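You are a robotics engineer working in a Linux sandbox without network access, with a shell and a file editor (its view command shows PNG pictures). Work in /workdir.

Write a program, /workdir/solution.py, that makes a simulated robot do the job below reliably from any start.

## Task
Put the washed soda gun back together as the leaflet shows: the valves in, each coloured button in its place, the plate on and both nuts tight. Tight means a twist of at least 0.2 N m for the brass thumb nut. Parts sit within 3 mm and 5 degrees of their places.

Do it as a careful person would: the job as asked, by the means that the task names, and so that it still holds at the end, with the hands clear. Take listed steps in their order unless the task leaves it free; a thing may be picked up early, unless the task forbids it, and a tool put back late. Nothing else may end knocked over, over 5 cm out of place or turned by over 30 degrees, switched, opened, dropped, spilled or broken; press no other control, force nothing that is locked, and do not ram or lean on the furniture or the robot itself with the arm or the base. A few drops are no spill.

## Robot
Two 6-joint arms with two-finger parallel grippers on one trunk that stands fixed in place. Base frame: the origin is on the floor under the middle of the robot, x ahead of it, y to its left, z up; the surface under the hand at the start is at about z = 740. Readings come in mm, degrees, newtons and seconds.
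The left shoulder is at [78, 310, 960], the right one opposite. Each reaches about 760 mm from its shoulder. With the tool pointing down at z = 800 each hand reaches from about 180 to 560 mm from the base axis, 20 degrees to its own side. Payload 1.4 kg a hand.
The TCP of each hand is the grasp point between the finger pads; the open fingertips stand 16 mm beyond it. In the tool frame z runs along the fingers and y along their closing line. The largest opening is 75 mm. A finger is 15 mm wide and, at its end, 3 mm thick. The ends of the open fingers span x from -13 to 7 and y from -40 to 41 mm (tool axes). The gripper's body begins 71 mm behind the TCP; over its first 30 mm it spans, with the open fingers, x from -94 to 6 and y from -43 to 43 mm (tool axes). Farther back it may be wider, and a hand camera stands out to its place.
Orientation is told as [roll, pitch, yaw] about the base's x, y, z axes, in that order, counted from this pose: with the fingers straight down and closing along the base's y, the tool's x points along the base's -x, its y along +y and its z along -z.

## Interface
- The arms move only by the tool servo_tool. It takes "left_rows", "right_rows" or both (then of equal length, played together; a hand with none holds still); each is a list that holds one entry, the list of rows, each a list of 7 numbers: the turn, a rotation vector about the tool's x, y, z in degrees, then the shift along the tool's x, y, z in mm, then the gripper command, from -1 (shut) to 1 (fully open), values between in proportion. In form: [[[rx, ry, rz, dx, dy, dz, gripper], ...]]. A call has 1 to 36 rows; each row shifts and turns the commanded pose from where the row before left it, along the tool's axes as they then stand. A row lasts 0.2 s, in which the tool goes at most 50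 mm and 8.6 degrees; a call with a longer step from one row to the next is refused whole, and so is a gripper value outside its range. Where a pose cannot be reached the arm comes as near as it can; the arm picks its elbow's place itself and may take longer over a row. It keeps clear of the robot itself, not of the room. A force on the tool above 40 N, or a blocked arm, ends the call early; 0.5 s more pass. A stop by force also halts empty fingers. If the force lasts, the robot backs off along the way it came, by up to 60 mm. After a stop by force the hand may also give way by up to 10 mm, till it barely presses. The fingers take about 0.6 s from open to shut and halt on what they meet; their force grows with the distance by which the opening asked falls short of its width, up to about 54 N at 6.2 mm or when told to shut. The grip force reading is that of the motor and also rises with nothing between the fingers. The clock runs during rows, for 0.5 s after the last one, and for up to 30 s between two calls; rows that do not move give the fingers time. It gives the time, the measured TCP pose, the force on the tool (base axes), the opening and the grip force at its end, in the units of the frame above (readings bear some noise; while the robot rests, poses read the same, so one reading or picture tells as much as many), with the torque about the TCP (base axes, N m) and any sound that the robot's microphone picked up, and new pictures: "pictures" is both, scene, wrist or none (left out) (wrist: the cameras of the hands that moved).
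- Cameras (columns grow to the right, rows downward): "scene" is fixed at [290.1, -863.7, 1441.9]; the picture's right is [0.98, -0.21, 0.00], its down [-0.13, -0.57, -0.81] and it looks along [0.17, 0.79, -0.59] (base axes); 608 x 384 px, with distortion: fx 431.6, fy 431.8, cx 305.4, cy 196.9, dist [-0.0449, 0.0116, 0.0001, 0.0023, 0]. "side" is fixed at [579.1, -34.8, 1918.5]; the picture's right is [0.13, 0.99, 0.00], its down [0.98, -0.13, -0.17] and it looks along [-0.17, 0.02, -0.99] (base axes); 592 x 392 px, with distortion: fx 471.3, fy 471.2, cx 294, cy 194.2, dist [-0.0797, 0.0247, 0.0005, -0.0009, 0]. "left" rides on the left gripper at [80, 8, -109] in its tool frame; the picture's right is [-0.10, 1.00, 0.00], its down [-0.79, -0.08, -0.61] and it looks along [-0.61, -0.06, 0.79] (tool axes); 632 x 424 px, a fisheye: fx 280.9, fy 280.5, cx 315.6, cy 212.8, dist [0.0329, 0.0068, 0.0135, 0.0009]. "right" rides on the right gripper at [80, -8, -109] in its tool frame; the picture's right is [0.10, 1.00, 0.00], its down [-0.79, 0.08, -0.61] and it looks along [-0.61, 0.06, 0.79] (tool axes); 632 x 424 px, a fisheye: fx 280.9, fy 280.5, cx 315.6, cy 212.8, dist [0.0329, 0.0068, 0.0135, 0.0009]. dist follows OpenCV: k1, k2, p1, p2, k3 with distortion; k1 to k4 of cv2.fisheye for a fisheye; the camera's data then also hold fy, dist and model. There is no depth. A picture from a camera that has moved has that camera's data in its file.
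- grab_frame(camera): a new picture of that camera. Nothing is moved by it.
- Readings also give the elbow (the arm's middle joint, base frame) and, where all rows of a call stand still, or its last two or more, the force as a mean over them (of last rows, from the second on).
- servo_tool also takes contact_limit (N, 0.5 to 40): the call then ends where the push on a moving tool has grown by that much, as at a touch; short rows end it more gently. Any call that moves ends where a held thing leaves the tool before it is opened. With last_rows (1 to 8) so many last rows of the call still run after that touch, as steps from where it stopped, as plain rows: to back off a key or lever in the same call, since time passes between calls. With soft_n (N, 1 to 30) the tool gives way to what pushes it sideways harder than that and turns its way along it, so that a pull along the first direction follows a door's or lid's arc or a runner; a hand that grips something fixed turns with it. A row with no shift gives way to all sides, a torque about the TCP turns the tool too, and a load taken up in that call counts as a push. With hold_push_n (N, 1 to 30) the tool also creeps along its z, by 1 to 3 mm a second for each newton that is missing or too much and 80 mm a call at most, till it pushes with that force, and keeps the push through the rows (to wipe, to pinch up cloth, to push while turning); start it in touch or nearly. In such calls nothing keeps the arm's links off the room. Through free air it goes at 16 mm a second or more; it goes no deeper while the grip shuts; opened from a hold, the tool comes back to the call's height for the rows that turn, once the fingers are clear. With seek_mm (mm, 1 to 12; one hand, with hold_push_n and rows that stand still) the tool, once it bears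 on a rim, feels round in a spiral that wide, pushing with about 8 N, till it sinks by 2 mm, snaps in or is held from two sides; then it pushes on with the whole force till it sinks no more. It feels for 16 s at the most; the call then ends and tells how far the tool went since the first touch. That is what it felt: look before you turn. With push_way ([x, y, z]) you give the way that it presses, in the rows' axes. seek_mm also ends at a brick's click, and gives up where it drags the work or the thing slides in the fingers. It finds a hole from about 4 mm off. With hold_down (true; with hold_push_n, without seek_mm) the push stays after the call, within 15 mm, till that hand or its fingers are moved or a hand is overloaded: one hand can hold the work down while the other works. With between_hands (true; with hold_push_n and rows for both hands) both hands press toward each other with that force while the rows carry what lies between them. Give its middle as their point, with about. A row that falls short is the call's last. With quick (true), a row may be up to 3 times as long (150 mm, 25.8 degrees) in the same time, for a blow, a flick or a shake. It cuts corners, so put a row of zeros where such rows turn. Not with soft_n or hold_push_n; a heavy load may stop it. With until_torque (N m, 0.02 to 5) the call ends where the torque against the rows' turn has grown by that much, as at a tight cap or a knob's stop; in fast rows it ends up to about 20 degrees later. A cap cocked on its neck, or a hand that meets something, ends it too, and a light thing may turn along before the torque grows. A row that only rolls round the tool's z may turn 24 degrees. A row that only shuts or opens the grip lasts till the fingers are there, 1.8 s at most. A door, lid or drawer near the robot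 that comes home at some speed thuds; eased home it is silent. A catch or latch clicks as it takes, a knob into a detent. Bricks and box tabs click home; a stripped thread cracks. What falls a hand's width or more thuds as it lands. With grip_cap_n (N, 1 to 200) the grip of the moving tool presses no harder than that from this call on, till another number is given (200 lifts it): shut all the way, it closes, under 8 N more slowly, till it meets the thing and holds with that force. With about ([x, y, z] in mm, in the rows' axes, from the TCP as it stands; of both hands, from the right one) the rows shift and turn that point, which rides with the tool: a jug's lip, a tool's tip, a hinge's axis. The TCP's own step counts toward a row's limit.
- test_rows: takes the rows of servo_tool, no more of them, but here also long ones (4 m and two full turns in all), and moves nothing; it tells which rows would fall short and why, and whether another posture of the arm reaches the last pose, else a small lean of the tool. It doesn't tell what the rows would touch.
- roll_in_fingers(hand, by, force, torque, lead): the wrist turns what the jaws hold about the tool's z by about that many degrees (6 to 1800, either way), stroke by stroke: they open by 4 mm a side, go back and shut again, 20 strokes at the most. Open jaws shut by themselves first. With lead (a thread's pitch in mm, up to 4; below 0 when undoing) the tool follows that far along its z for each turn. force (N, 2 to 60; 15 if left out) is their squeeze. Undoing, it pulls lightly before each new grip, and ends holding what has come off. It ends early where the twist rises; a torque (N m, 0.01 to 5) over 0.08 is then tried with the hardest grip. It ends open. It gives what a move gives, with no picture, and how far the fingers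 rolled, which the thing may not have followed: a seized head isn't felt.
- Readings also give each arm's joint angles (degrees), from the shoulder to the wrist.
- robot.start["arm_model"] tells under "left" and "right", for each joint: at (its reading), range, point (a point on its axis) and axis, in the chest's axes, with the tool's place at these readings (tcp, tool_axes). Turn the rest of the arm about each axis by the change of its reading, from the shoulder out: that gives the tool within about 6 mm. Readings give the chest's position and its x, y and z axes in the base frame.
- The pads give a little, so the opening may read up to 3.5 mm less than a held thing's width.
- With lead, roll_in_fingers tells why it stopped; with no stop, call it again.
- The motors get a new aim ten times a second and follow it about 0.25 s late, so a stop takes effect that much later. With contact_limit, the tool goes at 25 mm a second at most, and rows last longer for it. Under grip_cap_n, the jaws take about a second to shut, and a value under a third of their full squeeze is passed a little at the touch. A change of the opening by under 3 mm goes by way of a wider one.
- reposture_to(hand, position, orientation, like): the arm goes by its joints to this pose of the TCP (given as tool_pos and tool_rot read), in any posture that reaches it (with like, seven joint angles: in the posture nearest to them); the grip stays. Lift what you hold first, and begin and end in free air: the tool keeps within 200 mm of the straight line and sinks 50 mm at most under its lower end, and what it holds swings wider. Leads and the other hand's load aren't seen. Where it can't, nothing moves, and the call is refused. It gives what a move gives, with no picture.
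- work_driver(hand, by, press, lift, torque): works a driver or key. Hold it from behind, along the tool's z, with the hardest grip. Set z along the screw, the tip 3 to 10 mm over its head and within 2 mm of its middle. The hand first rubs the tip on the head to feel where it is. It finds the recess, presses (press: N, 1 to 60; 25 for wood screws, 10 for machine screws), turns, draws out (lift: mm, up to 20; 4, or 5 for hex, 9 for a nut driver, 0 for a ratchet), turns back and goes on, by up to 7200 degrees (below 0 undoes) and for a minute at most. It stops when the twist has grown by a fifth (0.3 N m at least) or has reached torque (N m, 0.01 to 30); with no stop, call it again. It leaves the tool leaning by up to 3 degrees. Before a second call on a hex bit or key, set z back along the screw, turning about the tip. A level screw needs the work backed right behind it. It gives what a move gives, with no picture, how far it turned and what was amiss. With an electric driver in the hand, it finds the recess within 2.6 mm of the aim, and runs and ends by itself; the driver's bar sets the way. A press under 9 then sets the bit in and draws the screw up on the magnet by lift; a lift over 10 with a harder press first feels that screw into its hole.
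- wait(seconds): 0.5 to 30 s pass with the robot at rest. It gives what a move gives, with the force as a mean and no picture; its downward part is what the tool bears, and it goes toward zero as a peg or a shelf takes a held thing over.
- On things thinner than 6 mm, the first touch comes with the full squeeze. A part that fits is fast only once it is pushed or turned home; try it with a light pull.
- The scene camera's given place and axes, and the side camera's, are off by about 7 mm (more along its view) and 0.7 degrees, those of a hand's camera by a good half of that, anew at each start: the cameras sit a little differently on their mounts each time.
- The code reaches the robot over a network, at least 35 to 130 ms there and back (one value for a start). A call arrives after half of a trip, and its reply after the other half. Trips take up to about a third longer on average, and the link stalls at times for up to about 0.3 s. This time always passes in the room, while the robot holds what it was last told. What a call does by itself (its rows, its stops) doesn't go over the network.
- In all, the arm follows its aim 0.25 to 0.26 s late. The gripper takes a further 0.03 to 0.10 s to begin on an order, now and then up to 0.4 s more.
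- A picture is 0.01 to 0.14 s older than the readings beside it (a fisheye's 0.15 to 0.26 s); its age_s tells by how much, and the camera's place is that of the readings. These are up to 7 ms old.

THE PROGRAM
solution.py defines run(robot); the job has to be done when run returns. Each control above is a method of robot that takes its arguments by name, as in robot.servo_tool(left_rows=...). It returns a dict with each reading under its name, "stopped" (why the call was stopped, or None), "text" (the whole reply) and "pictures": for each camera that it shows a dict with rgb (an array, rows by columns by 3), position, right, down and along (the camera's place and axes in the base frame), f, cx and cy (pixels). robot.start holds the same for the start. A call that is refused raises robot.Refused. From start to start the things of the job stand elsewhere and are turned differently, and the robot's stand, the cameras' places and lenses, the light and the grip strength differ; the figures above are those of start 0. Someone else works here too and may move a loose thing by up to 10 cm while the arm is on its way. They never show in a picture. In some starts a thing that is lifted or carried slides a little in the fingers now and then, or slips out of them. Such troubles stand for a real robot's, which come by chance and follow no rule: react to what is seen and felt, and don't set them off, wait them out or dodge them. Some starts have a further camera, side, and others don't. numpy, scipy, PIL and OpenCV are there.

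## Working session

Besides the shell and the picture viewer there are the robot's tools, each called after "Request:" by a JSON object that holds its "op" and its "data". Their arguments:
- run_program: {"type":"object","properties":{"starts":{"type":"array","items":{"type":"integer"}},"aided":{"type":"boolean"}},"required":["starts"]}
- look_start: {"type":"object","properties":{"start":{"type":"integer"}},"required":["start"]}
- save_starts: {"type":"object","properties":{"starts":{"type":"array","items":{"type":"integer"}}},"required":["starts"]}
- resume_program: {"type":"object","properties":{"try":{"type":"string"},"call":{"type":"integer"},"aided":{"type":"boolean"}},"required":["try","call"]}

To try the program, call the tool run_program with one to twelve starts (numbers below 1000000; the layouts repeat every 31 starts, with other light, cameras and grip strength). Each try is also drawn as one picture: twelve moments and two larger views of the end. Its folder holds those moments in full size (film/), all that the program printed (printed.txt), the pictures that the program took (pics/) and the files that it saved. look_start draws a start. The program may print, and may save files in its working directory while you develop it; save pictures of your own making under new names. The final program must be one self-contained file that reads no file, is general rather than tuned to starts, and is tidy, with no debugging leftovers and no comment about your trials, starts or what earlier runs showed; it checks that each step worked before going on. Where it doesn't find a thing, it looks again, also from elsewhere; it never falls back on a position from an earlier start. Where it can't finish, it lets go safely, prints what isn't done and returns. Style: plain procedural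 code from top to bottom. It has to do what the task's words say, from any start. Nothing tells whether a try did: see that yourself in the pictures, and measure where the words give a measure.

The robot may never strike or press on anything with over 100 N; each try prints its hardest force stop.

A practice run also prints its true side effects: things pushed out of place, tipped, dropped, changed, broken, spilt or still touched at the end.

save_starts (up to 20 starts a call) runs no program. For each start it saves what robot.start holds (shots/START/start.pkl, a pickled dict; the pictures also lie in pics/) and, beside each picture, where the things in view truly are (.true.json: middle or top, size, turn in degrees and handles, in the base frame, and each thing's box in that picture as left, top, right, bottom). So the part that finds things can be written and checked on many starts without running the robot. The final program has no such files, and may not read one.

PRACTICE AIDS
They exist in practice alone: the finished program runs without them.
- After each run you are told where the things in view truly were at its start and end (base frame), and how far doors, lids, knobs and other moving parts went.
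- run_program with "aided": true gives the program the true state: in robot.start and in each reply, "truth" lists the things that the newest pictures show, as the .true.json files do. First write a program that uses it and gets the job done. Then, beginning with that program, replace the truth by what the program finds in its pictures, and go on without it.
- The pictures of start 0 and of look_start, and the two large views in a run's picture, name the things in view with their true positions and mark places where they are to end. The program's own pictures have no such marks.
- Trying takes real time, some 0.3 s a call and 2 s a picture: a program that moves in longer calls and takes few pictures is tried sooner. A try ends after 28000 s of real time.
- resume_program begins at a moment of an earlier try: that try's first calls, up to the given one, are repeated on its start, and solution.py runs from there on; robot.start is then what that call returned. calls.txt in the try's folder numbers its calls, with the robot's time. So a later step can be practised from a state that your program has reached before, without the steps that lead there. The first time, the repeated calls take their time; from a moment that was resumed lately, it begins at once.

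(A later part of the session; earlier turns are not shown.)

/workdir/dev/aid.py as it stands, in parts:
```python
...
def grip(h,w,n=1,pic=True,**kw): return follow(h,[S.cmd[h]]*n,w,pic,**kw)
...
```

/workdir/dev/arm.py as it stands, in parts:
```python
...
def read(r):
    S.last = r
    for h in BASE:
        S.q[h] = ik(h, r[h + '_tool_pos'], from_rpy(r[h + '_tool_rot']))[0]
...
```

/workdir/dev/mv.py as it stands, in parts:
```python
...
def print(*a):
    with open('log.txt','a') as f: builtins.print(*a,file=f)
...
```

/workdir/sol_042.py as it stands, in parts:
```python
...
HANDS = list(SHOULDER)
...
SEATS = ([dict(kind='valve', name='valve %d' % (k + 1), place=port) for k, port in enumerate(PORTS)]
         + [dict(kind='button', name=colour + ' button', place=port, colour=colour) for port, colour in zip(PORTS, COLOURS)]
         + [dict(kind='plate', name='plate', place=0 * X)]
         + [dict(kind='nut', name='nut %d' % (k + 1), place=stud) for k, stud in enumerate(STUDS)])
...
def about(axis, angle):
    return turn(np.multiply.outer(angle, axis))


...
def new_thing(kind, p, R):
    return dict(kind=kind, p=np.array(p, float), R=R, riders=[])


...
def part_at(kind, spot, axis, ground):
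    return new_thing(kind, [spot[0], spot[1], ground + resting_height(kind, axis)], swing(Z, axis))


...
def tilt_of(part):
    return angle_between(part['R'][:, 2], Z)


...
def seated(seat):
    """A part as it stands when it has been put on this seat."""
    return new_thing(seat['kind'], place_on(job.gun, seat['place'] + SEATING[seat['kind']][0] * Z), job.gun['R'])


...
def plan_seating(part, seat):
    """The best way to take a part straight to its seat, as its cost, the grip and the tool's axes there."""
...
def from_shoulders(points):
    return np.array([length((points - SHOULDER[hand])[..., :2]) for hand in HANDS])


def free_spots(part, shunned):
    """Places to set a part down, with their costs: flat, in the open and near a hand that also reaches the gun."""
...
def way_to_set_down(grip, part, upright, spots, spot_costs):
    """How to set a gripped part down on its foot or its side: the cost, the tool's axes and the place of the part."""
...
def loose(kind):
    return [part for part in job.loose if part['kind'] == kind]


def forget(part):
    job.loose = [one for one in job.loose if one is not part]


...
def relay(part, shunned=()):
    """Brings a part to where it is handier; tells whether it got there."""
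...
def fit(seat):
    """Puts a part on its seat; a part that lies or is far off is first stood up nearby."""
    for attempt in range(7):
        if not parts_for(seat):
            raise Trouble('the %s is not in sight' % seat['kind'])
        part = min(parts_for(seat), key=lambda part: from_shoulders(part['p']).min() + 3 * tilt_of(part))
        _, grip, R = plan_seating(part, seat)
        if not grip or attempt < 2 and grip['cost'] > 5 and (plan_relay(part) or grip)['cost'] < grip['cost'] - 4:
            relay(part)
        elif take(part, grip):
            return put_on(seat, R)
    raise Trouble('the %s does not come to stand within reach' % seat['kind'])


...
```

View /tmp/s233.png

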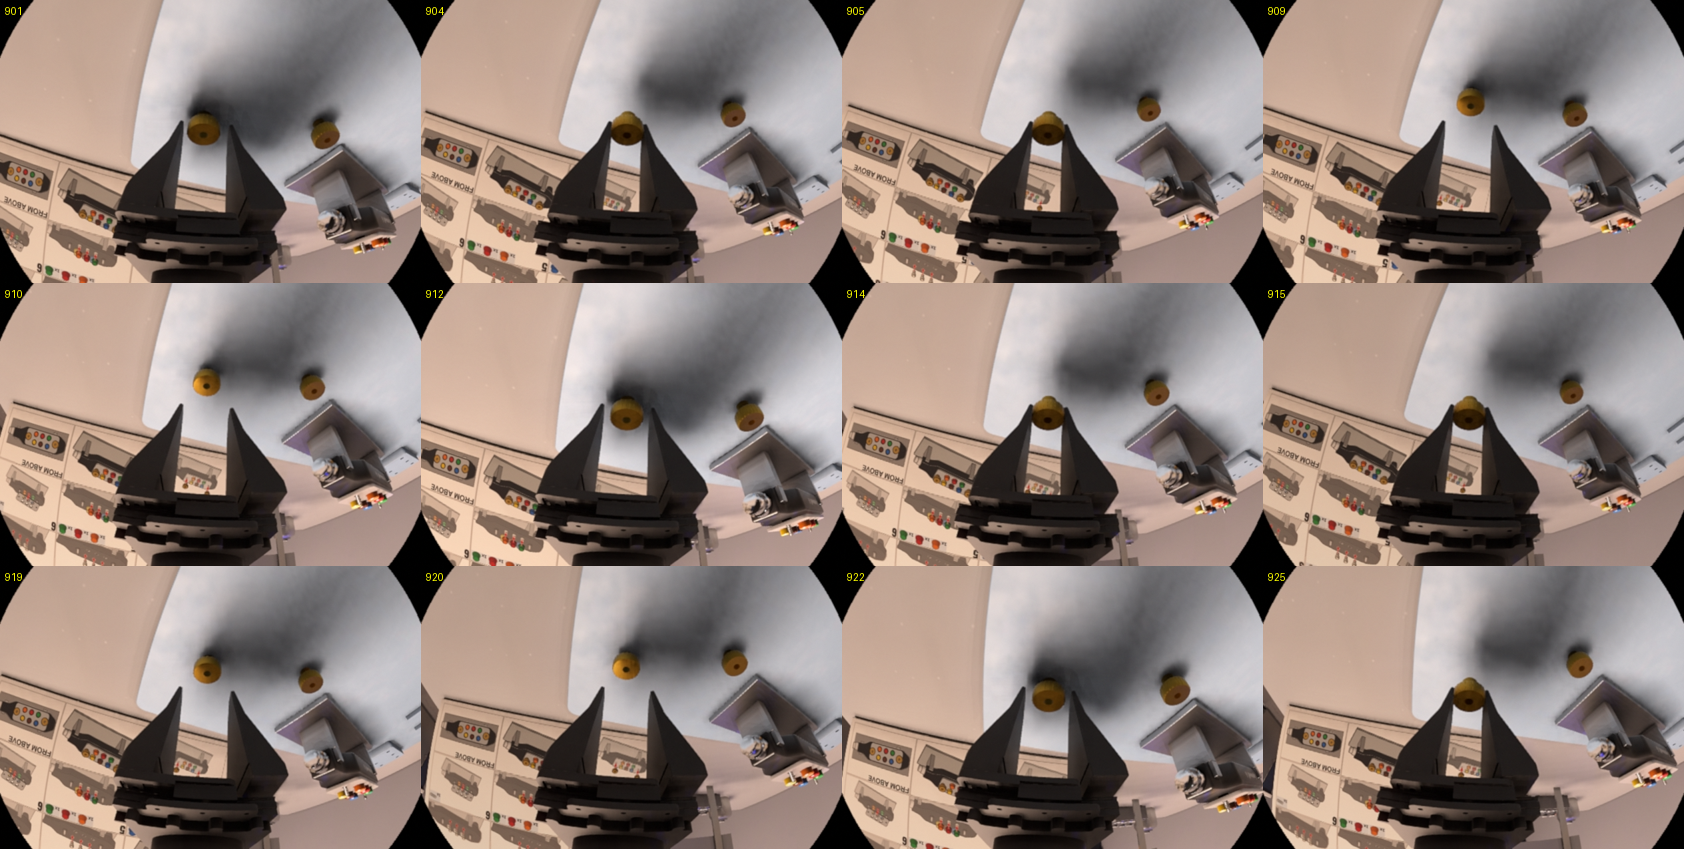

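```bash
cd /workdir; sed -n 1126,1402p solution.py; sed -n 1936,1957p solution.py
```

```text
def from_shoulders(points):
    return np.array([length((points - SHOULDER[hand])[..., :2]) for hand in HANDS])


def free_spots(part, shunned):
    """Places to set a part down, with their costs: flat, in the open and near a hand that also reaches the gun."""
    x, y = combinations(np.arange(300, 520, 20.0), np.arange(-500, 501, 20.0))
    spots, size = np.c_[x, y, 0 * x + 780], RADIUS[part['kind']]
    grounds = np.array([ground_at(spots + (size + 12) * way) for way in axes_at(90, 45)])
    spots[:, 2] = ground_at(spots)
    gaps = [distance_to(one, spots + 10 * Z) for one in job.loose if one is not part]
    gaps += [distance_to(gun, spots + 10 * Z) - 45 for gun in [job.gun, *shunned]]
    gap = np.min(gaps, axis=0) - size
    reach = np.maximum(from_shoulders(spots) - 430, 0) + np.maximum(330 - from_shoulders(spots), 0)
    reach += 2 * np.maximum(from_shoulders(job.gun['p']) - 530, 0)[:, None] * (not shunned)
    costs = (reach.min(0) / 40) ** 2 + np.maximum(70 - gap, 0) / 20 + np.maximum(360 - x, 0) / 30 + 2 * (spots[:, 2] < BOARD - 3)
    fine = (np.abs(grounds - spots[:, 2]).max(0) < 1) & (spots[:, 2] < BOARD + 3) & (gap > 15)
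    fine &= (((spots - job.board['p']) @ job.board['R'])[:, 1] > -150) & (distance_to(job.board, spots) < 115)
    return spots[fine], costs[fine]


def can_be_raised(part, middles, axes):
    """Tells for places of a lying part whether a hand can take it so that it stands up when the hand leans the other way."""
    both = attitude(bearing(axes) + 180, 45), attitude(bearing(axes), -40)
    return np.any([np.maximum(*(pose_costs(hand, middles + 11 * Z, R, width, obstacles([part])) for width in (0, 40))) < 2.5
                   for hand in HANDS for R in both], axis=0)


def way_to_set_down(grip, part, upright, spots, spot_costs):
    """How to set a gripped part down on its foot or its side: the cost, the tool's axes and the place of the part."""
    kind, hand = part['kind'], grip['hand']
    tilts = angle_between(attitude(0, LEANS) @ grip['axis'], Z)
    amiss = tilts / STEADY[kind] if upright else np.abs(tilts - LYING_TILT.get(kind, np.inf)) / 28
    merit = 2 * amiss + (LEANS / 70) ** 2
    if amiss[merit.argmin()] > 1 or not len(spots):
        return np.inf, None, None
    handy = np.argsort(spot_costs + np.maximum(from_shoulders(spots)[HANDS.index(hand)] - 430, 0) / 40)[:80 if upright else 150:3]
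    k, heading = combinations(handy, np.arange(-120, 121, 20))
    R = attitude(heading, LEANS[merit.argmin()] + 0 * heading)
    axes = R @ grip['axis']
    middles = spots[k] + resting_height(kind, axes[0]) * Z
    p = middles - R @ grip['middle']
    costs = pose_costs(hand, p + Z, R, grip['width'] + 14, obstacles([part]))
    costs += merit.min() + spot_costs[k] + (joints_at(hand, p, R)[0][:, 5] / 90) ** 2
    if not upright:
        gains_anyway = tilt_of(part) > 135 or from_shoulders(part['p']).min() > 530
        costs += np.where(can_be_raised(part, middles, axes), 50, 70 if gains_anyway else np.inf)
    return costs.min(), R[costs.argmin()], middles[costs.argmin()]


def plan_relay(part, shunned=()):
    """The best grip to stand a part on a free spot or, failing that, to lay it there so that it can then be stood up."""
    spots, best = free_spots(part, shunned), (np.inf, None)
    grips = sorted(distinct_grips(part), key=lambda grip: grip['cost'])
    for upright in (True, False) if tilt_of(part) > 15 else (True,):
        for grip in grips:
            if grip['cost'] + 50 * (not upright) < best[0]:
                best = min(best, (grip['cost'] + way_to_set_down(grip, part, upright, *spots)[0], grip), key=lambda way: way[0])
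    return best[1]


# ---------------------------------------------------------------- planning where the gun goes
# The gun is too heavy to carry. Eased up by one stud it trails after the hand like a cart; places
# and directions on the table are complex numbers here.

TRAIL = {0: 140.0, 1: -70.0}


def flat(points):
    return points[..., 0] + 1j * points[..., 1]


def gap_to_gun(centre, way, points):
    """How far points on the table are from the gun's foot, for each of its poses."""
    local = (points - centre[..., None]) / way[..., None]
    return np.hypot(np.maximum(np.abs(local.real - 25) - 123, 0), np.maximum(np.abs(local.imag) - 45, 0))


def trailed(stud, pulls):
    """The gun's places and directions after each 10 mm by which a stud is drawn these ways."""
    start, end = flat(place_on(job.gun, [STUDS[stud], TRAIL[stud] * X]))
    centres, ways = [], []
    for step in range(25):
        head = start + 10 * step * pulls
        way = (end - head) / np.abs(end - head) * np.sign(TRAIL[stud])
        end = head + way * (TRAIL[stud] - STUDS[stud, 0])
        centres, ways = centres + [head - way * STUDS[stud, 0]], ways + [way]
    return np.array(centres), np.array(ways)


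def on_board(centre, way, points=(-98 + 45j, -98 - 45j, 148 + 45j, 148 - 45j)):
    """Points of the gun, by default the corners of its foot, in the board's axes, for each of its poses."""
    return (centre[..., None] + way[..., None] * np.array(points) - flat(job.board['p'])) / flat(job.board['R'][:, 0])


def edge_room(centre, way):
    """How much nearer to the table's edge the gun may get before its studs or its weight are in danger of leaving the board."""
    return (on_board(centre, way, (-58, 20, 58)).imag + SOLIDS['board'][0, 5] - [10, 35, 10]).min(-1)


def overhang(centre, way):
    """How far each corner of the gun's foot is beyond the board's edge."""
    corners = on_board(centre, way)
    return np.maximum(np.abs(corners.real) - SOLIDS['board'][0, 4], np.abs(corners.imag) - SOLIDS['board'][0, 5])


def climbing(centres, ways):
    """Tells for each of the gun's poses on its way whether a foot is about to come up onto the board."""
    over = overhang(centres, ways)
    return ((over > -10) & (over < 45) & (np.gradient(over, axis=0) < -0.5) & (over[0] > 0)).any(-1)


def corridors(grips):
    """Some of the handier of these ways to a part, each as the low balls of the hand: places and radii."""
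    least = min((grip['cost'] for grip in grips), default=0)
    grips, found = [grip for grip in grips if grip['cost'] < least + 6], []
    for grip in grips[::len(grips) // 12 + 1]:
        balls = hand_balls(grip['hand'], grip['opening'])[::-1]
        balls = np.vstack([balls[:13], balls[13::6]])
        low = place_on(grip, balls[:, :3])[:, 2] - balls[:, 3] < GUN_TOP + 25
        found.append((flat(place_on(grip, balls[low, :3])), balls[low, 3]))
    return found


def without_gun(ways_to, part, hands):
    things = obstacles([part, job.gun, *job.gun['riders']])
    return [way for hand in hands for way in ways_to(hand, part, things)]


def bars(centre, way, ways_in):
    """Tells for each of the gun's poses whether there are ways to a part and it bars them all."""
    barred = np.full(centre.shape, bool(ways_in))
    for places, radii in ways_in:
        barred &= (gap_to_gun(centre, way, places) - radii).min(-1) < 10
    return barred


def gun_costs(centre, way, ways_to_plate):
    """How unhandy the gun is at these poses: for both hands, and for one of those that can bring the plate."""
    reach = np.array([np.abs(centre - flat(SHOULDER[hand])) for hand in HANDS])
    over, for_plate = np.stack([centre.real, centre.imag, np.full(centre.shape, GUN_TOP + 75)], -1), -np.inf
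    for hand, ways_in in ways_to_plate.items():
        room = np.max([joints_at(hand, over, attitude(np.angle(way, deg=True) + flip, 15))[1] for flip in (0, 180)], axis=0)
        for_plate = np.maximum(for_plate, np.minimum(room, 15) - 20 * bars(centre, way, ways_in))
    cost = np.maximum(reach.min(0) - 470, 0) / 8 + np.maximum(reach.max(0) - 500, 0) / 25 + np.maximum(420 - centre.real, 0) / 10
    cost += 0.5 * (overhang(centre, way).max(-1) > 10) + np.maximum(-edge_room(centre, way), 0) / 2
    cost += np.interp(-on_board(centre, way).imag.min(-1) - SOLIDS['board'][0, 5], (0, 15, 140), (0, 5, 10))
    return cost + (15 - for_plate) / 2


def grips_on_stud(stud, shift):
    """The best hand and tool axes to draw a stud this far, with their cost."""
    heading, lean = combinations(np.arange(-90, 91, 15), np.arange(10, 51, 10.0))
    R, best = attitude(heading, lean), (np.inf, None, None)
    p = place_on(job.gun, STUDS[stud] + STUD_HOLD[0] * Z) - rotated(R, pad_point(lean, STUD_HOLD[1]))
    for hand in HANDS:
        costs = pose_costs(hand, p, R, 22, obstacles()) + (lean / 30) ** 2 + (joints_at(hand, p, R)[0][:, 5] / 50) ** 2
        costs[np.minimum(joints_at(hand, p + shift, R)[1], joints_at(hand, p + 2 * RISE * Z, R)[1]) < 14] = np.inf
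        best = (costs.min(), hand, (heading[costs.argmin()], lean[costs.argmin()])) if costs.min() < best[0] else best
    return best


def plan_drag(least_gain):
    """The pull that makes the gun handiest, if one gains enough: stud, shift, the gun's poses and the parts in its way."""
    parts = [part for part in job.loose if part is not job.plate]
    ways_in = [corridors(without_gun(ways_to_hold, part, HANDS) or without_gun(ways_to_rake, part, HANDS)) for part in parts]
    ways_to_plate = {hand: corridors([grip for grip in without_gun(ways_to_hold, part, [hand]) if 0 <= grip['lean'] <= 25])
                     for hand in HANDS for part in job.loose if part is job.plate}
    ways_to_plate = {hand: ways for hand, ways in ways_to_plate.items() if ways} or dict.fromkeys(HANDS, [])
    fixed = [place_on(job.board, top_outline(solid, 15)[:, :3]) for solid in SOLIDS['board'][1:]]
    fixed += [place_on(part, top_outline(SOLIDS['plate'][0], 15)[:, :3]) for part in job.loose if part is job.plate]
    pulls, options = np.exp(1j * np.radians(np.arange(0, 360, 15))), []
    for stud in (0, 1):
        centre, way = trailed(stud, pulls)
        cost, barred = gun_costs(centre, way, ways_to_plate), np.stack([bars(centre, way, ways) for ways in ways_in], -1)
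        gaps = gap_to_gun(centre, way, flat(np.array([part['p'] for part in parts]))) - [RADIUS[part['kind']] for part in parts]
        swept = np.logical_or.accumulate(gaps < np.minimum(gaps[0, 0] - 3, 15 + 12 * climbing(centre, way)[..., None]))
        now = cost[0, 0] + 8 * barred[0, 0].sum()
        cost += 8 * (barred & ~swept).sum(-1) + 0.7 * swept.sum(-1) + 1.5 + 0.7 * stud + np.arange(25)[:, None] / 25
        cost += sum(10 * (np.abs(pulls - pull) < 0.4) for failed, pull in job.failed_pulls if failed == stud)
        gaps = gap_to_gun(centre, way, flat(np.vstack(fixed)))
        cost[np.logical_or.accumulate((gaps < np.minimum(gaps[0, 0] - 1, 18)).any(-1)) | (swept & barred[0, 0]).any(-1)] = np.inf
        # The gun may swing round less than a cart would, or not at all.
        room = np.minimum(edge_room(centre, way), edge_room(centre[0] + 10 * np.arange(25)[:, None] * pulls, way[0]))
        cost[np.logical_or.accumulate(room < min(room[0, 0] - 1, 0))] = np.inf
        cost[:2] = cost[:, (pulls / way[0]).real * np.sign(TRAIL[stud]) > 0.3] = np.inf
        options += [(cost[k, i], stud, 10 * k * np.array([pulls[i].real, pulls[i].imag, 0]), centre[:k + 1, i], way[:k + 1, i], swept[k, i])
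                    for k, i in zip(*np.nonzero(cost < now - least_gain))]
    for cost, stud, shift, centres, ways, swept in sorted(options, key=lambda option: option[0])[:150]:
        if grips_on_stud(stud, shift)[0] < np.inf:
            poses = [new_thing('gun', [c.real, c.imag, GUN_TOP], about(Z, np.angle(w, deg=True))) for c, w in zip(centres, ways)]
            return stud, shift, poses[::-2], [part for part, hit in zip(parts, swept) if hit]
    return None


# ---------------------------------------------------------------- getting to know the table

# Where the left hand first looks from: x, y, z, heading, lean. The right hand does so mirrored.
SURVEY = [(290, 330, 980, 0, 5), (440, 330, 970, 0, 12), (450, 100, 970, -20, 12), (300, 100, 980, -20, 5)]
# Each colour as red over green, green over blue and brightness, all as logarithms.
HUES = {'blue': (-0.54, -0.46, -0.24), 'brown': (0.45, 0.26, -0.74), 'yellow': (0.22, 1.11, -0.37),
        'green': (-0.78, 0.60, -0.43), 'red': (1.18, 0.02, -0.18), 'orange': (0.64, 0.80, -0.06)}
# Down at their work the arms hang this much lower than the views from above make out.
DROOP = 1.4
EVERYWHERE, ATTEMPTS = 1000, 12
# A nut runs down this many degrees, 1 mm a turn, and is taken to be tight at this twist in N m.
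THREAD, TIGHT = 2160, 0.4


def begin(robot):
    job.robot, job.reply, job.hand, job.held, job.grip, job.loose = robot, robot.start, 'left', None, None, []
    job.errors, job.lag = {hand: np.zeros((2, 6)) for hand in HANDS}, {}
    job.command, job.width, job.mount, job.drags, job.overviews = {}, {}, {}, 0, 0
    job.failed_grips, job.failed_pulls = [], []
    job.stand = new_thing('stand', 900 * Z, np.eye(3))
    # Till they have been found, the large things are kept far under the floor.
    job.board, job.plate, job.gun, job.leaflet, job.wall = (new_thing(kind, -5000 * Z, np.eye(3))
                                                            for kind in ('board', 'plate', 'gun', 'leaflet', 'wall'))
    for hand in HANDS:
        (p, R), picture = arm_pose(read_joints(robot.start, hand)), robot.start['pictures'][hand]
        axes = turn(turn_of(np.array([picture['right'], picture['down'], picture['along']]).T))
        job.mount[hand] = dict(p=(picture['position'] - SHOULDER[hand] - p) @ R, R=R.T @ axes)
        job.width[hand] = min(75, robot.start[hand + '_width'])
        take_command(hand)


def overview(hand):
    """Views of the hand's half of the table from high up, from somewhat elsewhere each time."""
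    side, aside = np.sign(SHOULDER[hand][1]), (0, 1, -1)[job.overviews // 2 % 3]
    job.overviews += 1
    views = [follow(hand, [joints_for(hand, np.array([x, side * (y + 40 * aside), z]), attitude(side * (heading + 15 * aside), lean))],
                    8, picture=True) for x, y, z, heading, lean in SURVEY]
    follow(hand, [PARKED[hand]])
    return views


def calibrate(views, reaches):
    doubts = [[30, 30, 0.1, 0.05, 0.05, 8], [5, 5, 0.5, 0.2, 0.2, 5], [5, 5, 3, 2, 2, 5]]
    shares = adjust(views, [job.board, job.plate, job.gun], doubts, reaches, calibrate=True)
    return shares


def survey():
    """Looks the table over with both hands, finds everything on it and calibrates arms and cameras on the large things."""
    views, boards, job.aimed_at, job.overviews = [], [], [], job.overviews + job.overviews % 2
    for hand in HANDS:
        follow(hand, [PARKED[hand]])
    for hand in HANDS:
        own = overview(hand)
        find_mount(hand, own + [new_view(hand, job.robot.start)])
        boards.append(find_board(hand, own))
        views += own
    job.board = max(boards, key=lambda found: found[1])[0]
    for hand, (board, _) in zip(HANDS, boards):
        job.errors[hand][1, 0] += np.clip(job.board['p'][0] - board['p'][0], -30, 30)
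    for view in views:
        aim(view)
    adjust(views, [job.board], [30, 30, 0.1, 0.05, 0.05, 8], (20, 14, 10, 7, 5, 4, 3), calibrate=True)
    job.plate, job.gun = locate('plate', views, BOARD + 14, 2.5), locate('gun', views, GUN_TOP, 2.0)
    fit_gun(views, [], 0)
    if calibrate(views, (4, 3, 2, 2, 1.5)).min() < 0.3:
        raise Trouble('board, plate and gun are not all in sight')
    job.leaflet, job.loose, job.focus = find_leaflet(views), [job.plate], job.gun['p']
    job.wall = new_thing('wall', place_on(job.board, -790 * X), job.board['R'])
    look_round(views, likely_spots([study(view) for view in views], job.board['p'], EVERYWHERE), job.board['p'], EVERYWHERE, 12)
    calibrate(views, (14, 10, 7, 5, 4, 3, 2, 2, 1.5))
    if not fit_gun(views, [locate('gun', views, GUN_TOP, 2.0)]):
        raise Trouble('the gun is not in sight')
    calibrate(views, (5, 4, 3, 2, 2, 1.5))
    find_parts(views, job.board['p'], EVERYWHERE)
    job.stand['p'][0] = max(job.errors[hand][1, 0] for hand in HANDS)
    for hand in HANDS:
        job.errors[hand][1, 2] -= DROOP
    shift_thing(job.gun, -DROOP * Z, np.eye(3))


# ---------------------------------------------------------------- the job

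def make_room(urgency):
    """Draws the gun to where both hands can work on it and it bars no part, and rakes in the parts that are too far off."""
    for _ in range(16):
        level = overhang(flat(job.gun['p']), flat(job.gun['R'][:, 0])).max() < 0 and tilt_of(job.gun) < 3
        job.gun['rest'] = (GUN_TOP, Z) if level else (job.gun['p'][2], job.gun['R'][:, 2])
        plan = plan_drag((job.drags + 3 * len(job.gun['riders'])) / urgency ** 2)
        if not plan:
            far = [part for part in job.loose if from_shoulders(part['p']).min() > 600]
            if any(rake(part) for part in far if not any(ways_to_hold(hand, part, obstacles(job.loose)) for hand in HANDS)):
                continue
            return
        stud, shift, poses, in_the_way = plan
        if all(relay(part, poses) for part in in_the_way):
            job.drags += 1
            job.failed_pulls.append((stud, flat(unit(shift))))
            drag_gun(stud, shift)
            job.failed_pulls.pop()
```

```bash
cd /workdir; sed -n 1,80p solution.py; sed -n 786,818p solution.py; sed -n 1838,1893p solution.py; ls dev; cat build.sh; cat dev/ed.py; ls shots | tr '\n' ' '; nproc
```

```text
"""Puts the soda gun together: valves, coloured buttons, plate and two thumb nuts.

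Lengths are in mm, angles in degrees, forces in N. A thing is a dict with its kind, its
place p and its axes R in the base frame; the z axis of a small part runs from foot to top.
"""
from types import SimpleNamespace

import cv2
import numpy as np
from scipy.fft import fft2, ifft2
from scipy.ndimage import grey_dilation
from scipy.optimize import linear_sum_assignment
from scipy.spatial.transform import Rotation

X, Y, Z = np.eye(3)
TABLE, BOARD, GUN_TOP = 740.0, 750.0, 838.0

# The arms: first joint, link lengths, the TCP as seen from the wrist, stiffness in N m per degree.
SHOULDER = {'left': np.array([60.0, 300.0, 960.0]), 'right': np.array([60.0, -300.0, 960.0])}
HANDS = list(SHOULDER)
UPPER_ARM, FOREARM, WRIST, FOREARM_BEND = 264.0, 252.3, 73.9, 13.77
WRIST_TO_TCP = np.array([44.4, 0.0, 166.2])
FINGERS_DOWN = np.diag([-1.0, 1.0, -1.0])
STIFFNESS = np.array([1.4, 1.4, 1.4, 0.175, 0.175, 0.175])
# How far the gears of each joint give when upper arm, forearm and hand are level, and when the hand points sideways.
SAG = np.array([(0, 0.3, 0, 0, 0, 0), (0, 0.27, 0.06, 0, 0, 0), (0, 0.1, 0, 0.58, 0, 0), (0, 0, 0, 0, -0.85, 0)])
# How a shoulder usually stands off its place, as shift and turn, and how much that and the joints' offsets vary.
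STANCE = np.array([0, 0, -0.5, 0, -0.95, 0])
ARM_DOUBT = [[0.4, 0.15, 0.25, 2.2, 1.5, 2.2], [9, 2.5, 1.5, 0.1, 0.22, 0.01]]

# A finger, in slices along the tool's z: z, x of its back edge, y of its inner and outer side. Its front is flat.
FINGER_FRONT = 6.6
FINGER = np.array([(-71, -94, 4, 24), (-50, -72, 3, 24), (-32, -51.5, 2.2, 16.3), (-20, -38.4, 1.6, 11.25),
                   (-12, -31.8, 1.2, 7.9), (-7, -27.7, 0.95, 6.7), (5, -17.2, 0.4, 4.7), (16.5, -3.5, -0.2, 2.7)])

# The gun as the leaflet shows it, x toward the hose. Ports and colours are in the leaflet's order.
PORTS = np.array([(x, y, 0.0) for y in (14, -14) for x in (-28, 0, 28)])
COLOURS = ['blue', 'brown', 'yellow', 'green', 'red', 'orange']
STUDS = np.array([(-58.0, 0, 0), (58.0, 0, 0)])
GUN_SIDE = [(-98, 12), (-95, 17), (-71, 31), (72, 31), (101, 15.5), (127, 15)]
SEATS = ([dict(kind='valve', name='valve %d' % (k + 1), place=port) for k, port in enumerate(PORTS)]
         + [dict(kind='button', name=colour + ' button', place=port, colour=colour) for port, colour in zip(PORTS, COLOURS)]
         + [dict(kind='plate', name='plate', place=0 * X)]
         + [dict(kind='nut', name='nut %d' % (k + 1), place=stud) for k, stud in enumerate(STUDS)])
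SEAT_ORDER = ['valve', 'button', 'plate', 'nut']
RACK_HOLES = np.array([(x, y, 18.0) for y in (35, 85) for x in (-275, -230, -185)])

# Things as upright prisms with round corners: x, y, bottom, top, half length, half width, corner radius.
SOLIDS = {kind: np.array(rows, float) for kind, rows in {
    'valve': [(0, 0, -13.5, 3.5, 4, 4, 4), (0, 0, 3.5, 13.5, 6, 6, 6)],
    'button': [(0, 0, -8.5, -7, 10.5, 10.5, 10.5), (0, 0, -7, 8, 8.45, 8.45, 8.45)],
    'nut': [(0, 0, -11, -0.7, 6.1, 6.1, 6.1), (0, 0, -0.7, 11, 12.6, 12.6, 12.6)],
    'plate': [(0, 0, -2.5, 2.5, 69, 29, 9)],
    'board': [(0, 0, -10, 0, 330, 150, 14), (-230, 60, 0, 18, 62, 42, 6), (-150, -70, 0, 9, 36, 22, 8)],
    'gun': [(0, 0, -27, 0, 98, 31, 30), (110, 0, -27, 0, 46, 15, 4), (25, 0, -87, -82, 123, 45, 1),
            (-50, 0, -82, -12, 8, 37, 1), (110, 0, -82, -8, 8, 22, 1), (-80, 0, -65, -27, 14, 14, 14),
            (-58, 0, 0, 23, 3, 3, 3), (58, 0, 0, 23, 3, 3, 3), (-58, 0, 0, 4, 6, 6, 6), (58, 0, 0, 4, 6, 6, 6)],
    'leaflet': [(0, 0, -40, 0, 210, 149, 1)],
    'wall': [(0, 0, -100, 900, 200, 900, 1)],
    'stand': [(0, 0, -900, -35, 156, 440, 5), (60, 300, -100, 130, 85, 85, 85), (60, -300, -100, 130, 85, 85, 85)],
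}.items()}
RADIUS = {'valve': 15, 'button': 14, 'nut': 17, 'plate': 75, 'board': 365, 'gun': 180, 'leaflet': 260, 'wall': 1300, 'stand': 520}

# Rims that show on the small parts: radius, height, weight.
RIMS = {
    'valve': [(3.0, -13.3, .3), (4.25, -9.3, .8), (4.25, -8.1, .5), (4.25, -2.15, .8), (4.25, -1.15, .5),
              (5.9, 3.5, .7), (5.8, 13.3, 1)],
    'button': [(10.5, -8.4, 1), (10.5, -7, .7), (8.35, 7.8, 1), (6.7, -8.5, 1.3)],
    'nut': [(6.2, -11, 1), (12.5, -0.5, .8), (12.4, 10.9, 1), (3.1, 11, 2), (3.1, -11, 2)],
}

job = SimpleNamespace()


class Trouble(Exception):
    """A step did not go as it should."""


# ---------------------------------------------------------------- geometry

STRETCH = 74.0
# With its elbow straighter than this, an arm does not follow the rows steadily.
LEAST_ELBOW = 28.5


def hand_balls(hand, width):
    """The hand as balls in its tool frame: middle, radius and the margin that each should keep."""
    heights = np.array([16.5, 11, 5, -2, -10, -20, -32, -46, -60])
    back, inner, outer = [np.interp(heights, FINGER[:, 0], FINGER[:, k]) for k in (1, 2, 3)]
    balls = [(x, side * (width / 2 + y), z, 0, 1.5 + 0.3 * (16.5 - z))
             for z, far, *ys in zip(heights, back, inner, outer) for side in (1, -1)
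             for x in np.linspace(far, FINGER_FRONT, 3) for y in (ys if z > 0 else ys[1:])]
    balls += [(x, y, -86, 15, 22) for x in (-79, -43, -7) for y in (-32, 0, 32)]
    balls += [(-44, 0, z, 36, 22) for z in (-125, -166, -240)]
    return np.array(balls + [(40, 0, -112, 16, 22), (86, 8 if hand == 'left' else -8, -117, 24, 22)])


def obstacles(without=()):
    things = [job.stand, job.wall, job.board, job.leaflet, job.gun, *job.gun['riders'], *job.loose]
    return [thing for thing in things if not any(thing is one for one in without)]


def crowding(balls, p, R, things, floor=TABLE):
    """How hemmed in the hand is at these poses: 0 in the open, 1 where it touches."""
    points = p[:, None] + balls[:, :3] @ R.swapaxes(1, 2)
    gaps = points[..., 2] - floor
    for thing in things:
        near = length(points - thing['p']) < RADIUS[thing['kind']] + balls[:, 3:].sum(1)
        wary = 4 * any(thing is part for part in job.loose)
        gaps[near] = np.minimum(gaps[near], distance_to(thing, points[near]) - wary)
    return np.maximum(1 - (gaps - balls[:, 3]) / balls[:, 4], 0).max(1)


        raise Trouble('the %s does not show on its seat' % part['kind'])


def plan_strokes(nut):
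    """The hand, lean and run of headings that turn a nut furthest in one stroke."""
    best, headings = (-np.inf,), np.arange(150, -151, -10.0)
    for hand in HANDS:
        for lean in (5, 10, 15, 20, 25, 30):
            R = attitude(headings, lean + 0 * headings)
            joints, room = joints_at(hand, nut['p'] + 5 * Z - R @ pad_point(np.array(lean), 9) + 15 * Z, R)
            fine = np.flatnonzero((room > 12) & (np.abs(joints[:, 5]) < 85))
            for run in np.split(fine, np.flatnonzero(np.diff(fine) > 1) + 1):
                if len(run) > 2 and len(run) - lean / 5 > best[0]:
                    best = len(run) - lean / 5, hand, lean, headings[run]
    if len(best) == 1:
        raise Trouble('the nut is out of reach')
    return best[1:]


def stroke(hand, nut, p, R, sweep):
    """Turns the gripped nut clockwise, in smaller steps once the thread may run out; tells how far, and the last twist."""
    done, twist = 0, 0
    while done < sweep and twist < TIGHT:
        step = min(sweep - done, 5 if twist > TIGHT / 2 else 10 if nut['turned'] + done > THREAD - 200 else 40)
        follow(hand, turn_round(hand, nut['p'], p, R, -np.linspace(done, done + step, 2 + int(step / 7))[1:]))
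        done, twist = done + step, job.reply[hand + '_moment'][2]
        if job.reply[hand + '_width'] < 20:
            raise Trouble('the fingers have slipped off the nut')
    return done, twist


def screw_down(seat):
    """Turns a nut down stroke by stroke, till it holds against a twist well over the one that is asked for."""
    nut = part_on(seat)
    hand, lean, headings = plan_strokes(nut)
    R = attitude(headings[0], lean)
    sight_gun(travel(hand, nut['p'] + 50 * Z, R, 38))
    while nut.setdefault('turned', 0) < 2 * THREAD:
        nut['p'] = seated(seat)['p'] - min(nut['turned'], THREAD) / 360 * Z
        p = nut['p'] + 5 * Z - R @ pad_point(np.array(lean), 9)
        lower(hand, p, R, 2.5, 20)
        shut_on(hand, 25)
        done, twist = stroke(hand, nut, p, R, headings[0] - headings[-1])
        nut['turned'], held_fast = nut['turned'] + done, twist >= TIGHT
        # A stop before the thread can have run out counts only if the next stroke meets it at once as well.
        nut['tight'], nut['stopped'] = held_fast and (nut['turned'] > THREAD - 250 or nut.get('stopped') and done <= 40), held_fast
        follow(hand, [joints_of(hand)])
        set_opening(hand, 38)
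        if nut['tight']:
            print('%s holds against a twist of %.2f N m' % (seat['name'], twist))
            lift(hand, 40, False)
            return
        follow(hand, turn_round(hand, nut['p'], p, R, np.arange(-done, 0, 15), 20))
    raise Trouble('the nut does not get tight')


__pycache__
a1.py
a10.py
a11.py
a2.py
a3.py
a4.py
a5.py
a6.py
a7.py
a8.py
a9.py
aid.py
arm.py
cal401.pkl
cap.py
chk.py
d1.py
d2.py
d3.py
d4.py
d5.py
d6.py
d7.py
d8.py
e1.py
e10.py
e11.py
e2.py
e3.py
e4.py
e5.py
e6.py
e7.py
e8.py
e9.py
ed.py
f1.py
f2.py
f3.py
f4.py
f5.py
f6.py
f7.py
f8.py
f9.py
fing.pkl
h.py
hook.py
kin.py
lint.py
m1.py
m10.py
m11.py
m12.py
m13.py
m2.py
m3.py
m4.py
m5.py
m6.py
m7.py
m8.py
m9.py
mock.py
mv.py
n1.py
n2.py
n3.py
n4.py
n5.py
n6.py
n7.py
n8.py
n9.py
o1.py
o2.py
o3.py
p1.py
p2.py
p3.py
poses.pkl
q1.py
q2.py
q3.py
q5.py
q6.py
q7.py
r.py
s1.py
s2.py
s3.py
short.py
show.py
t.py
u1.py
v1.py
vis.py
x1.py
x2.py
x3.py
x4.py
x40.py
x41.py
x_fine.py
#!/bin/bash
# build.sh [final | extra dev files...]
cd /workdir
if [ "$1" = final ]; then cat src/[a-f]_*.py | grep -v '#DEV$' > solution.py
else cat src/[a-f]_*.py dev/hook.py "$@" > solution.py; fi
python -c "import ast;ast.parse(open('solution.py').read())" && wc -l solution.py
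def sub(f,a,b,n=1):
    f='/workdir/src/'+[x for x in __import__('os').listdir('/workdir/src') if x.startswith(f)][0]
    s=open(f).read(); assert s.count(a)>=1,(f,a); assert n==0 or s.count(a)==n,(f,a,s.count(a)); open(f,'w').write(s.replace(a,b))
def put(f,name,text):
    "replace the top-level function name by text"
    import re
    f='/workdir/src/'+[x for x in __import__('os').listdir('/workdir/src') if x.startswith(f)][0]
    s=open(f).read(); a=s.index('\ndef %s('%name)+1; m=re.search(r'\n\n\n(?=\S)',s[a:]); b=a+m.start() if m else len(s)-1
    open(f,'w').write(s[:a]+text.strip('\n')+s[b:] if text else s[:a]+s[b+3:])
0 1 10 11 12 13 14 15 16 17 18 19 2 20 21 22 23 24 25 26 27 28 29 3 30 31 32 33 4 5 6 7 8 9 2
```

```bash
cd /workdir; cat > /tmp/pl.py <<'E'
import sys, importlib.util, numpy as np, time
spec=importlib.util.spec_from_file_location('s',sys.argv[1]); s=importlib.util.module_from_spec(spec); spec.loader.exec_module(s)
job=s.job
def world(gp,head,nuts,bh=90):
    job.failed_grips=[];job.hand='right';job.held=job.grip=None;job.takers=s.HANDS
    job.mount={h:dict(p=np.array([80,8 if h=='left' else -8,-109.])) for h in s.HANDS}
    job.stand=s.new_thing('stand',900*s.Z,np.eye(3))
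    job.board=s.new_thing('board',[370,55,750],s.about(s.Z,-bh))
    job.gun=s.new_thing('gun',[*gp,838],s.about(s.Z,head))
    job.leaflet=s.new_thing('leaflet',-5000*s.Z,np.eye(3)); job.wall=s.new_thing('wall',-5000*s.Z,np.eye(3))
    job.gun['riders']=[dict(s.seated(x),seat=x) for x in s.SEATS[:13]]; job.plate=job.gun['riders'][-1]
    job.loose=[s.part_at('nut',np.array([*n,760.]),s.Z,750) for n in nuts]
def take(part,grip):
    job.hand=grip['hand']; job.held=part; job.g=grip; s.forget(part); return True
def set_down(shunned=()):
    part=job.held
    c,R,place=s.way_to_set_down(job.g,part,True,*s.free_spots(part,shunned))
    print('   relay',job.hand,part['p'][:2].round(),'->',place[:2].round(),round(c,1)); part['p']=place; job.loose.append(part); job.held=None
s.take,s.set_down,s.put_on=take,set_down,lambda seat,R:(print('   seated',seat['name'],job.hand,job.held['p'][:2].round()),job.gun['riders'].append(dict(s.seated(seat),seat=seat)))
for gp,head,nuts in [((449,72),-98.3,[(410,-219),(372,-117)]),((449,72),-98.3,[(410,-219),(330,-240)]),((449,-60),-85,[(330,260),(300,330)])]:
    world(gp,head,nuts); print(gp,nuts); t=time.time()
    try:
        for seat in s.SEATS[13:]: s.fit(seat)
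    except s.Trouble as e: print('   TROUBLE',e)
    print('   %.0f s'%(time.time()-t))
E
python - <<'E'
s=open('/workdir/sol_042.py').read()
def sub(a,b):
    global s
    assert s.count(a)==1,a
    s=s.replace(a,b)
sub("""    reach += 2 * np.maximum(from_shoulders(job.gun['p']) - 530, 0)[:, None] * (not shunned)
""","""    reach += 2 * np.maximum(from_shoulders(job.gun['p']) - 530, 0)[:, None] * (not shunned)
    reach = reach[[bool(shunned) or hand in job.takers for hand in HANDS]]
""")
sub("""    job.failed_grips, job.failed_pulls = [], []
""","""    job.failed_grips, job.failed_pulls, job.takers = [], [], HANDS
""")
sub('''is first stood up nearby."""
    for attempt in range(7):
''','''is first stood up nearby, for the other hand if need be."""
    job.takers = HANDS
    for attempt in range(7):
''')
sub("""            relay(part)
        elif take""","""            if relay(part) and tilt_of(part) < 15 and not plan_seating(part, seat)[1]:
                job.takers = [hand for hand in HANDS if hand != job.hand]
        elif take""")
open('/workdir/sol_043.py','w').write(s)
E
(timeout 50 python /tmp/pl.py sol_042.py > /tmp/o42 2>&1 &  timeout 50 python /tmp/pl.py sol_043.py > /tmp/o43 2>&1; wait); echo OLD; cat /tmp/o42; echo NEW; cat /tmp/o43
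```

```text
OLD
(449, 72) [(410, -219), (372, -117)]
Traceback (most recent call last):
  File "/tmp/pl.py", line 23, in <module>
    for seat in s.SEATS[13:]: s.fit(seat)
                              ~~~~~^^^^^^
  File "/workdir/sol_042.py", line 1964, in fit
    _, grip, R = plan_seating(part, seat)
                 ~~~~~~~~~~~~^^^^^^^^^^^^
  File "/workdir/sol_042.py", line 1121, in plan_seating
    for grip in distinct_grips(part):
                ~~~~~~~~~~~~~~^^^^^^
  File "/workdir/sol_042.py", line 1096, in distinct_grips
    for grip in ways_to_hold(hand, part, obstacles([part])):
                ~~~~~~~~~~~~^^^^^^^^^^^^^^^^^^^^^^^^^^^^^^^
  File "/workdir/sol_042.py", line 1069, in ways_to_hold
    costs = (askew / 12) ** 2 + (bank / 9) ** 2 + (joints_at(hand, p, R)[0][:, 5] / 90) ** 2 + np.abs(axis[:, 1])
                                                   ~~~~~~~~~^^^^^^^^^^^^
  File "/workdir/sol_042.py", line 171, in joints_at
    place, axes = shoulder_of(hand)
                  ~~~~~~~~~~~^^^^^^
  File "/workdir/sol_042.py", line 161, in shoulder_of
    stance = STANCE + job.errors[hand][1]
                      ^^^^^^^^^^
AttributeError: 'types.SimpleNamespace' object has no attribute 'errors'
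NEW
(449, 72) [(410, -219), (372, -117)]
Traceback (most recent call last):
  File "/tmp/pl.py", line 23, in <module>
    for seat in s.SEATS[13:]: s.fit(seat)
                              ~~~~~^^^^^^
  File "/workdir/sol_043.py", line 1966, in fit
    _, grip, R = plan_seating(part, seat)
                 ~~~~~~~~~~~~^^^^^^^^^^^^
  File "/workdir/sol_043.py", line 1121, in plan_seating
    for grip in distinct_grips(part):
                ~~~~~~~~~~~~~~^^^^^^
  File "/workdir/sol_043.py", line 1096, in distinct_grips
    for grip in ways_to_hold(hand, part, obstacles([part])):
                ~~~~~~~~~~~~^^^^^^^^^^^^^^^^^^^^^^^^^^^^^^^
  File "/workdir/sol_043.py", line 1069, in ways_to_hold
    costs = (askew / 12) ** 2 + (bank / 9) ** 2 + (joints_at(hand, p, R)[0][:, 5] / 90) ** 2 + np.abs(axis[:, 1])
                                                   ~~~~~~~~~^^^^^^^^^^^^
  File "/workdir/sol_043.py", line 171, in joints_at
    place, axes = shoulder_of(hand)
                  ~~~~~~~~~~~^^^^^^
  File "/workdir/sol_043.py", line 161, in shoulder_of
    stance = STANCE + job.errors[hand][1]
                      ^^^^^^^^^^
AttributeError: 'types.SimpleNamespace' object has no attribute 'errors'
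```

```bash
cd /workdir; python - <<'E'
import os,glob,time
for d in sorted(glob.glob('runs/0[34]*')):
    if int(d[5:8])<36: continue
    fs=glob.glob(d+'/pics/*.png')
    if not fs: continue
    ts=[os.path.getmtime(f) for f in fs]
    f=lambda t:time.strftime('%H:%M:%S',time.gmtime(t))
    n=len(open(d+'/calls.txt').readlines())
    print(d,f(min(ts)),f(max(ts)),f(os.path.getmtime(d+'/solution.py')),f(os.path.getmtime(d+'/film.png')),len(fs),n)
E
ls -l --time-style=full-iso sol_03[89].py sol_04*.py
```

```text
runs/039_start213 00:00:00 00:00:00 11:51:53 00:00:00 198 701
runs/039_start214 00:00:00 00:00:00 11:53:38 00:00:00 179 633
runs/039_start215 00:00:00 00:00:00 11:51:54 00:00:00 197 724
runs/039_start216 00:00:00 00:00:00 11:53:36 00:00:00 300 950
runs/039_start217 00:00:00 00:00:00 11:51:54 00:00:00 216 771
runs/039_start218 00:00:00 00:00:00 11:52:44 00:00:00 172 654
runs/039_start219 00:00:00 00:00:00 11:53:35 00:00:00 205 777
runs/039_start220 00:00:00 00:00:00 11:51:52 00:00:00 277 944
runs/039_start221 00:00:00 00:00:00 11:52:42 00:00:00 207 763
runs/039_start222 00:00:00 00:00:00 11:52:40 00:00:00 185 695
runs/039_start223 00:00:00 00:00:00 11:52:43 00:00:00 177 657
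runs/039_start224 00:00:00 00:00:00 11:53:38 00:00:00 170 653
runs/040_start209 00:00:00 00:00:00 13:00:27 00:00:00 4 334
runs/040_start23 00:00:00 00:00:00 13:00:27 00:00:00 4 334
runs/041_start116 00:00:00 00:00:00 13:04:29 00:00:00 43 75
runs/041_start147 00:00:00 00:00:00 13:04:03 00:00:00 34 52
runs/041_start209 00:00:00 00:00:00 13:04:00 00:00:00 68 110
runs/041_start23 00:00:00 00:00:00 13:03:58 00:00:00 41 56
runs/041_start54 00:00:00 00:00:00 13:03:59 00:00:00 34 51
runs/041_start85 00:00:00 00:00:00 13:04:28 00:00:00 43 72
runs/042_start178 00:00:00 00:00:00 13:20:41 00:00:00 172 677
runs/042_start225 00:00:00 00:00:00 13:21:16 00:00:00 185 709
runs/042_start226 00:00:00 00:00:00 13:20:41 00:00:00 186 690
runs/042_start227 00:00:00 00:00:00 13:21:19 00:00:00 193 716
runs/042_start228 00:00:00 00:00:00 13:22:05 00:00:00 169 624
runs/042_start229 00:00:00 00:00:00 13:20:42 00:00:00 173 670
runs/042_start230 00:00:00 00:00:00 13:21:15 00:00:00 264 882
runs/042_start231 00:00:00 00:00:00 13:22:07 00:00:00 180 677
runs/042_start233 00:00:00 00:00:00 13:22:05 00:00:00 610 1264
runs/042_start235 00:00:00 00:00:00 13:20:42 00:00:00 232 815
runs/042_start240 00:00:00 00:00:00 13:21:15 00:00:00 171 655
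runs/042_start271 00:00:00 00:00:00 13:22:06 00:00:00 171 679
-rw-r--r-- 1 agent agent 113014 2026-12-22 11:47:46.720524301 +0000 sol_038.py
-rw-r--r-- 1 agent agent 106579 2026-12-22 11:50:10.380632721 +0000 sol_039.py
-rw-r--r-- 1 agent agent 106601 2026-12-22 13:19:18.460076828 +0000 sol_042.py
-rw-r--r-- 1 agent agent 106886 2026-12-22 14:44:53.639567491 +0000 sol_043.py
```

```bash
cd /workdir; sed -i "s/^    job.failed_grips=\[\];/    job.errors={h:np.zeros((2,6)) for h in s.HANDS};job.failed_grips=[];/" /tmp/pl.py
(OMP_NUM_THREADS=1 timeout 100 python -u /tmp/pl.py sol_042.py > /tmp/o42 2>&1 &  OMP_NUM_THREADS=1 timeout 100 python -u /tmp/pl.py sol_043.py > /tmp/o43 2>&1; wait); echo OLD; cat /tmp/o42; echo NEW; cat /tmp/o43; cat dev/v1.py; head -40 dev/mock.py
```

```text
OLD
(449, 72) [(410, -219), (372, -117)]
   relay right [ 410. -219.] -> [ 420. -220.] 0.3
   seated nut 1 left [ 372. -117.]
   seated nut 2 right [ 420. -220.]
   2 s
(449, 72) [(410, -219), (330, -240)]
   seated nut 1 left [ 330. -240.]
   seated nut 2 right [ 410. -219.]
   0 s
(449, -60) [(330, 260), (300, 330)]
   seated nut 1 left [300. 330.]
   seated nut 2 left [330. 260.]
   0 s
NEW
(449, 72) [(410, -219), (372, -117)]
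   relay right [ 410. -219.] -> [ 420. -220.] 0.3
   seated nut 1 left [ 372. -117.]
   seated nut 2 right [ 420. -220.]
   2 s
(449, 72) [(410, -219), (330, -240)]
   seated nut 1 left [ 330. -240.]
   seated nut 2 right [ 410. -219.]
   0 s
(449, -60) [(330, 260), (300, 330)]
   seated nut 1 left [300. 330.]
   seated nut 2 left [330. 260.]
   0 s
import numpy as np, cv2, glob, json
# gun x,y,yaw ; blue brown yellow green red orange ; plate x,y,yaw ; nuts
D={213:((477,-133,49),[(430,-166),(449,-145),(467,-124),(452,-184),(470,-163),(488,-142)],(459,-154,-130),[(421,-197),(498,-110)]),
214:((420,-41,-108),[(450,8),(441,-19),(433,-46),(423,16),(415,-10),(406,-37)],(428,-15,-108),[(410,-70),(446,41)]),
215:((416,-10,155),[(460,-46),(434,-34),(409,-22),(472,-21),(447,-8),(421,3)],(440,-21,-25),[(388,3),(493,-46)]),
216:((458,-138,-158),[(514,-131),(488,-140),(463,-151),(503,-104),(478,-115),(452,-125)],(482,-128,-158),[(429,-150),(537,-106)]),
217:((428,55,-98),[(449,108),(445,81),(442,53),(422,112),(418,85),(414,56)],(431,83,-98),[(423,25),(440,139)]),
218:((484,-5,71),[(453,-53),(462,-26),(472,0),(480,-61),(489,-35),(498,-9)],(475,-31,-109),[(457,-86),(494,24)]),
219:((413,10,-112),[(447,56),(436,30),(425,5),(421,67),(410,41),(399,15)],(423,36,68),[(401,-19),(445,89)]),
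220:((447,35,-133),[(494,66),(475,46),(455,25),(473,85),(454,65),(435,44)],(465,55,47),[(505,97),(426,13)]),
221:((409,-26,-145),[(460,-5),(438,-21),(416,-38),(444,17),(422,1),(399,-15)],(430,-10,35),[(478,23),(383,-44)]),
222:((437,-95,-122),[(479,-56),(464,-80),(449,-103),(456,-41),(440,-64),(424,-88)],(451,-72,-123),[(421,-121),(483,-22)]),
223:((409,-25,176),[(462,-43),(434,-41),(407,-39),(464,-15),(437,-12),(408,-11)],(435,-26,-4),[(494,-31),(378,-23)]),
224:((433,43,-7),[(380,64),(408,61),(436,57),(377,36),(405,33),(432,30)],(406,47,-7),[(464,40),(349,54)])}
P=np.array([complex(x,y) for y in (14,-14) for x in (-28,0,28)])
for s,(g,B,pl,N) in D.items():
    w=np.exp(1j*np.radians(g[2])); c=complex(*g[:2])-27*w
    loc=lambda q:(complex(*q[:2])-c)/w
    print(s,'buttons off max %.1f'%max(abs(loc(b)-p) for b,p in zip(B,P)),'plate off %.1f'%abs(loc(pl)),'yaw',(pl[2]-g[2]+90)%180-90,'nuts %.1f'%max(min(abs(loc(n)-58),abs(loc(n)+58)) for n in N))
tiles=[]
for s in D:
    g=D[s][0]; pick=None
    for f in sorted(glob.glob('runs/039_start%d/pics/*.png'%s)):
        if not f.endswith(('left.png','right.png')): continue
        im=cv2.imread(f).astype(float); r=im[150:260,270:370]
        blue=((r[...,0]>1.7*r[...,2]+15)&(r[...,0]>1.25*r[...,1])).sum()
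        j=json.load(open(f[:-3]+'json')); p=np.array(j['position'])
        if blue>150 and 940<p[2]<1060 and np.hypot(p[0]-g[0],p[1]-g[1])<170 and int(f.split('/')[-1][:3])>100: pick=f; break
    print(s,pick)
    t=cv2.imread(pick)[60:330,130:500].copy() if pick else np.zeros((270,370,3),np.uint8)
    cv2.putText(t,str(s),(5,20),0,.7,(0,255,255),2); tiles.append(t)
cv2.imwrite('v/valves039.png',np.vstack([np.hstack(tiles[i:i+4]) for i in (0,4,8)]))
from p3 import *
class Mock:
    class Refused(Exception): pass
    def __init__(s):
        s.pose={h:arm_pose(job.command[h]) for h in HANDS}; s.w={h:8 for h in HANDS}; s.t=0
    def reply(s):
        r=dict(stopped=None,clock=s.t)
        for h in HANDS:
            p,R=s.pose[h]; r[h+'_tool_pos']=p+SHOULDER[h]; r[h+'_tool_rot']=Rotation.from_matrix(R@FINGERS_DOWN).as_euler('xyz',degrees=True)
            r[h+'_width']=s.w[h]; r[h+'_contact_force']=np.zeros(3); r[h+'_moment']=np.zeros(3); r[h+'_joint angles']=[0]*7
        return r
    def servo_tool(s,pictures=None,**k):
        (key,(rows,)),=k.items(); h=key[:-5]; p,R=s.pose[h]
        for r in rows:
            assert length(r[3:6])<=50 and length(r[:3])<=8.6
            p,R=p+R@r[3:6],R@turn(r[:3]); s.w[h]=max(5,(r[6]+1)*37.5); s.t+=.2
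        s.t+=.5; s.pose[h]=p,R; return s.reply()
def said(hand,goal,rows,stopped): trace('  .',hand,rows,tool_pose(hand,goal)[0].round(1),goal.round(1))
def start_at(hand,p,R):
    job.command={h:PARKED[h].copy() for h in HANDS}; job.command[hand]=joints_for(hand,p,R); job.width={h:0 for h in HANDS}
    job.lag={h:np.zeros(3) for h in HANDS}; job.robot=Mock(); job.reply=job.robot.reply()
import h as _h; _h.said=said
if __name__=='__main__':
    w2(int(sys.argv[1])); stud,shift,poses,_=plan_drag(0); _, hand, (heading, lean) = grips_on_stud(stud, shift)
    R, pad = attitude(heading, lean), pad_point(lean, STUD_HOLD[1]); p = place_on(job.gun, STUDS[stud] + STUD_HOLD[0] * Z) - R @ pad
    print(p,heading,lean,shift); start_at(hand,p,R); pull(hand,p,R,pad,stud,shift)
```

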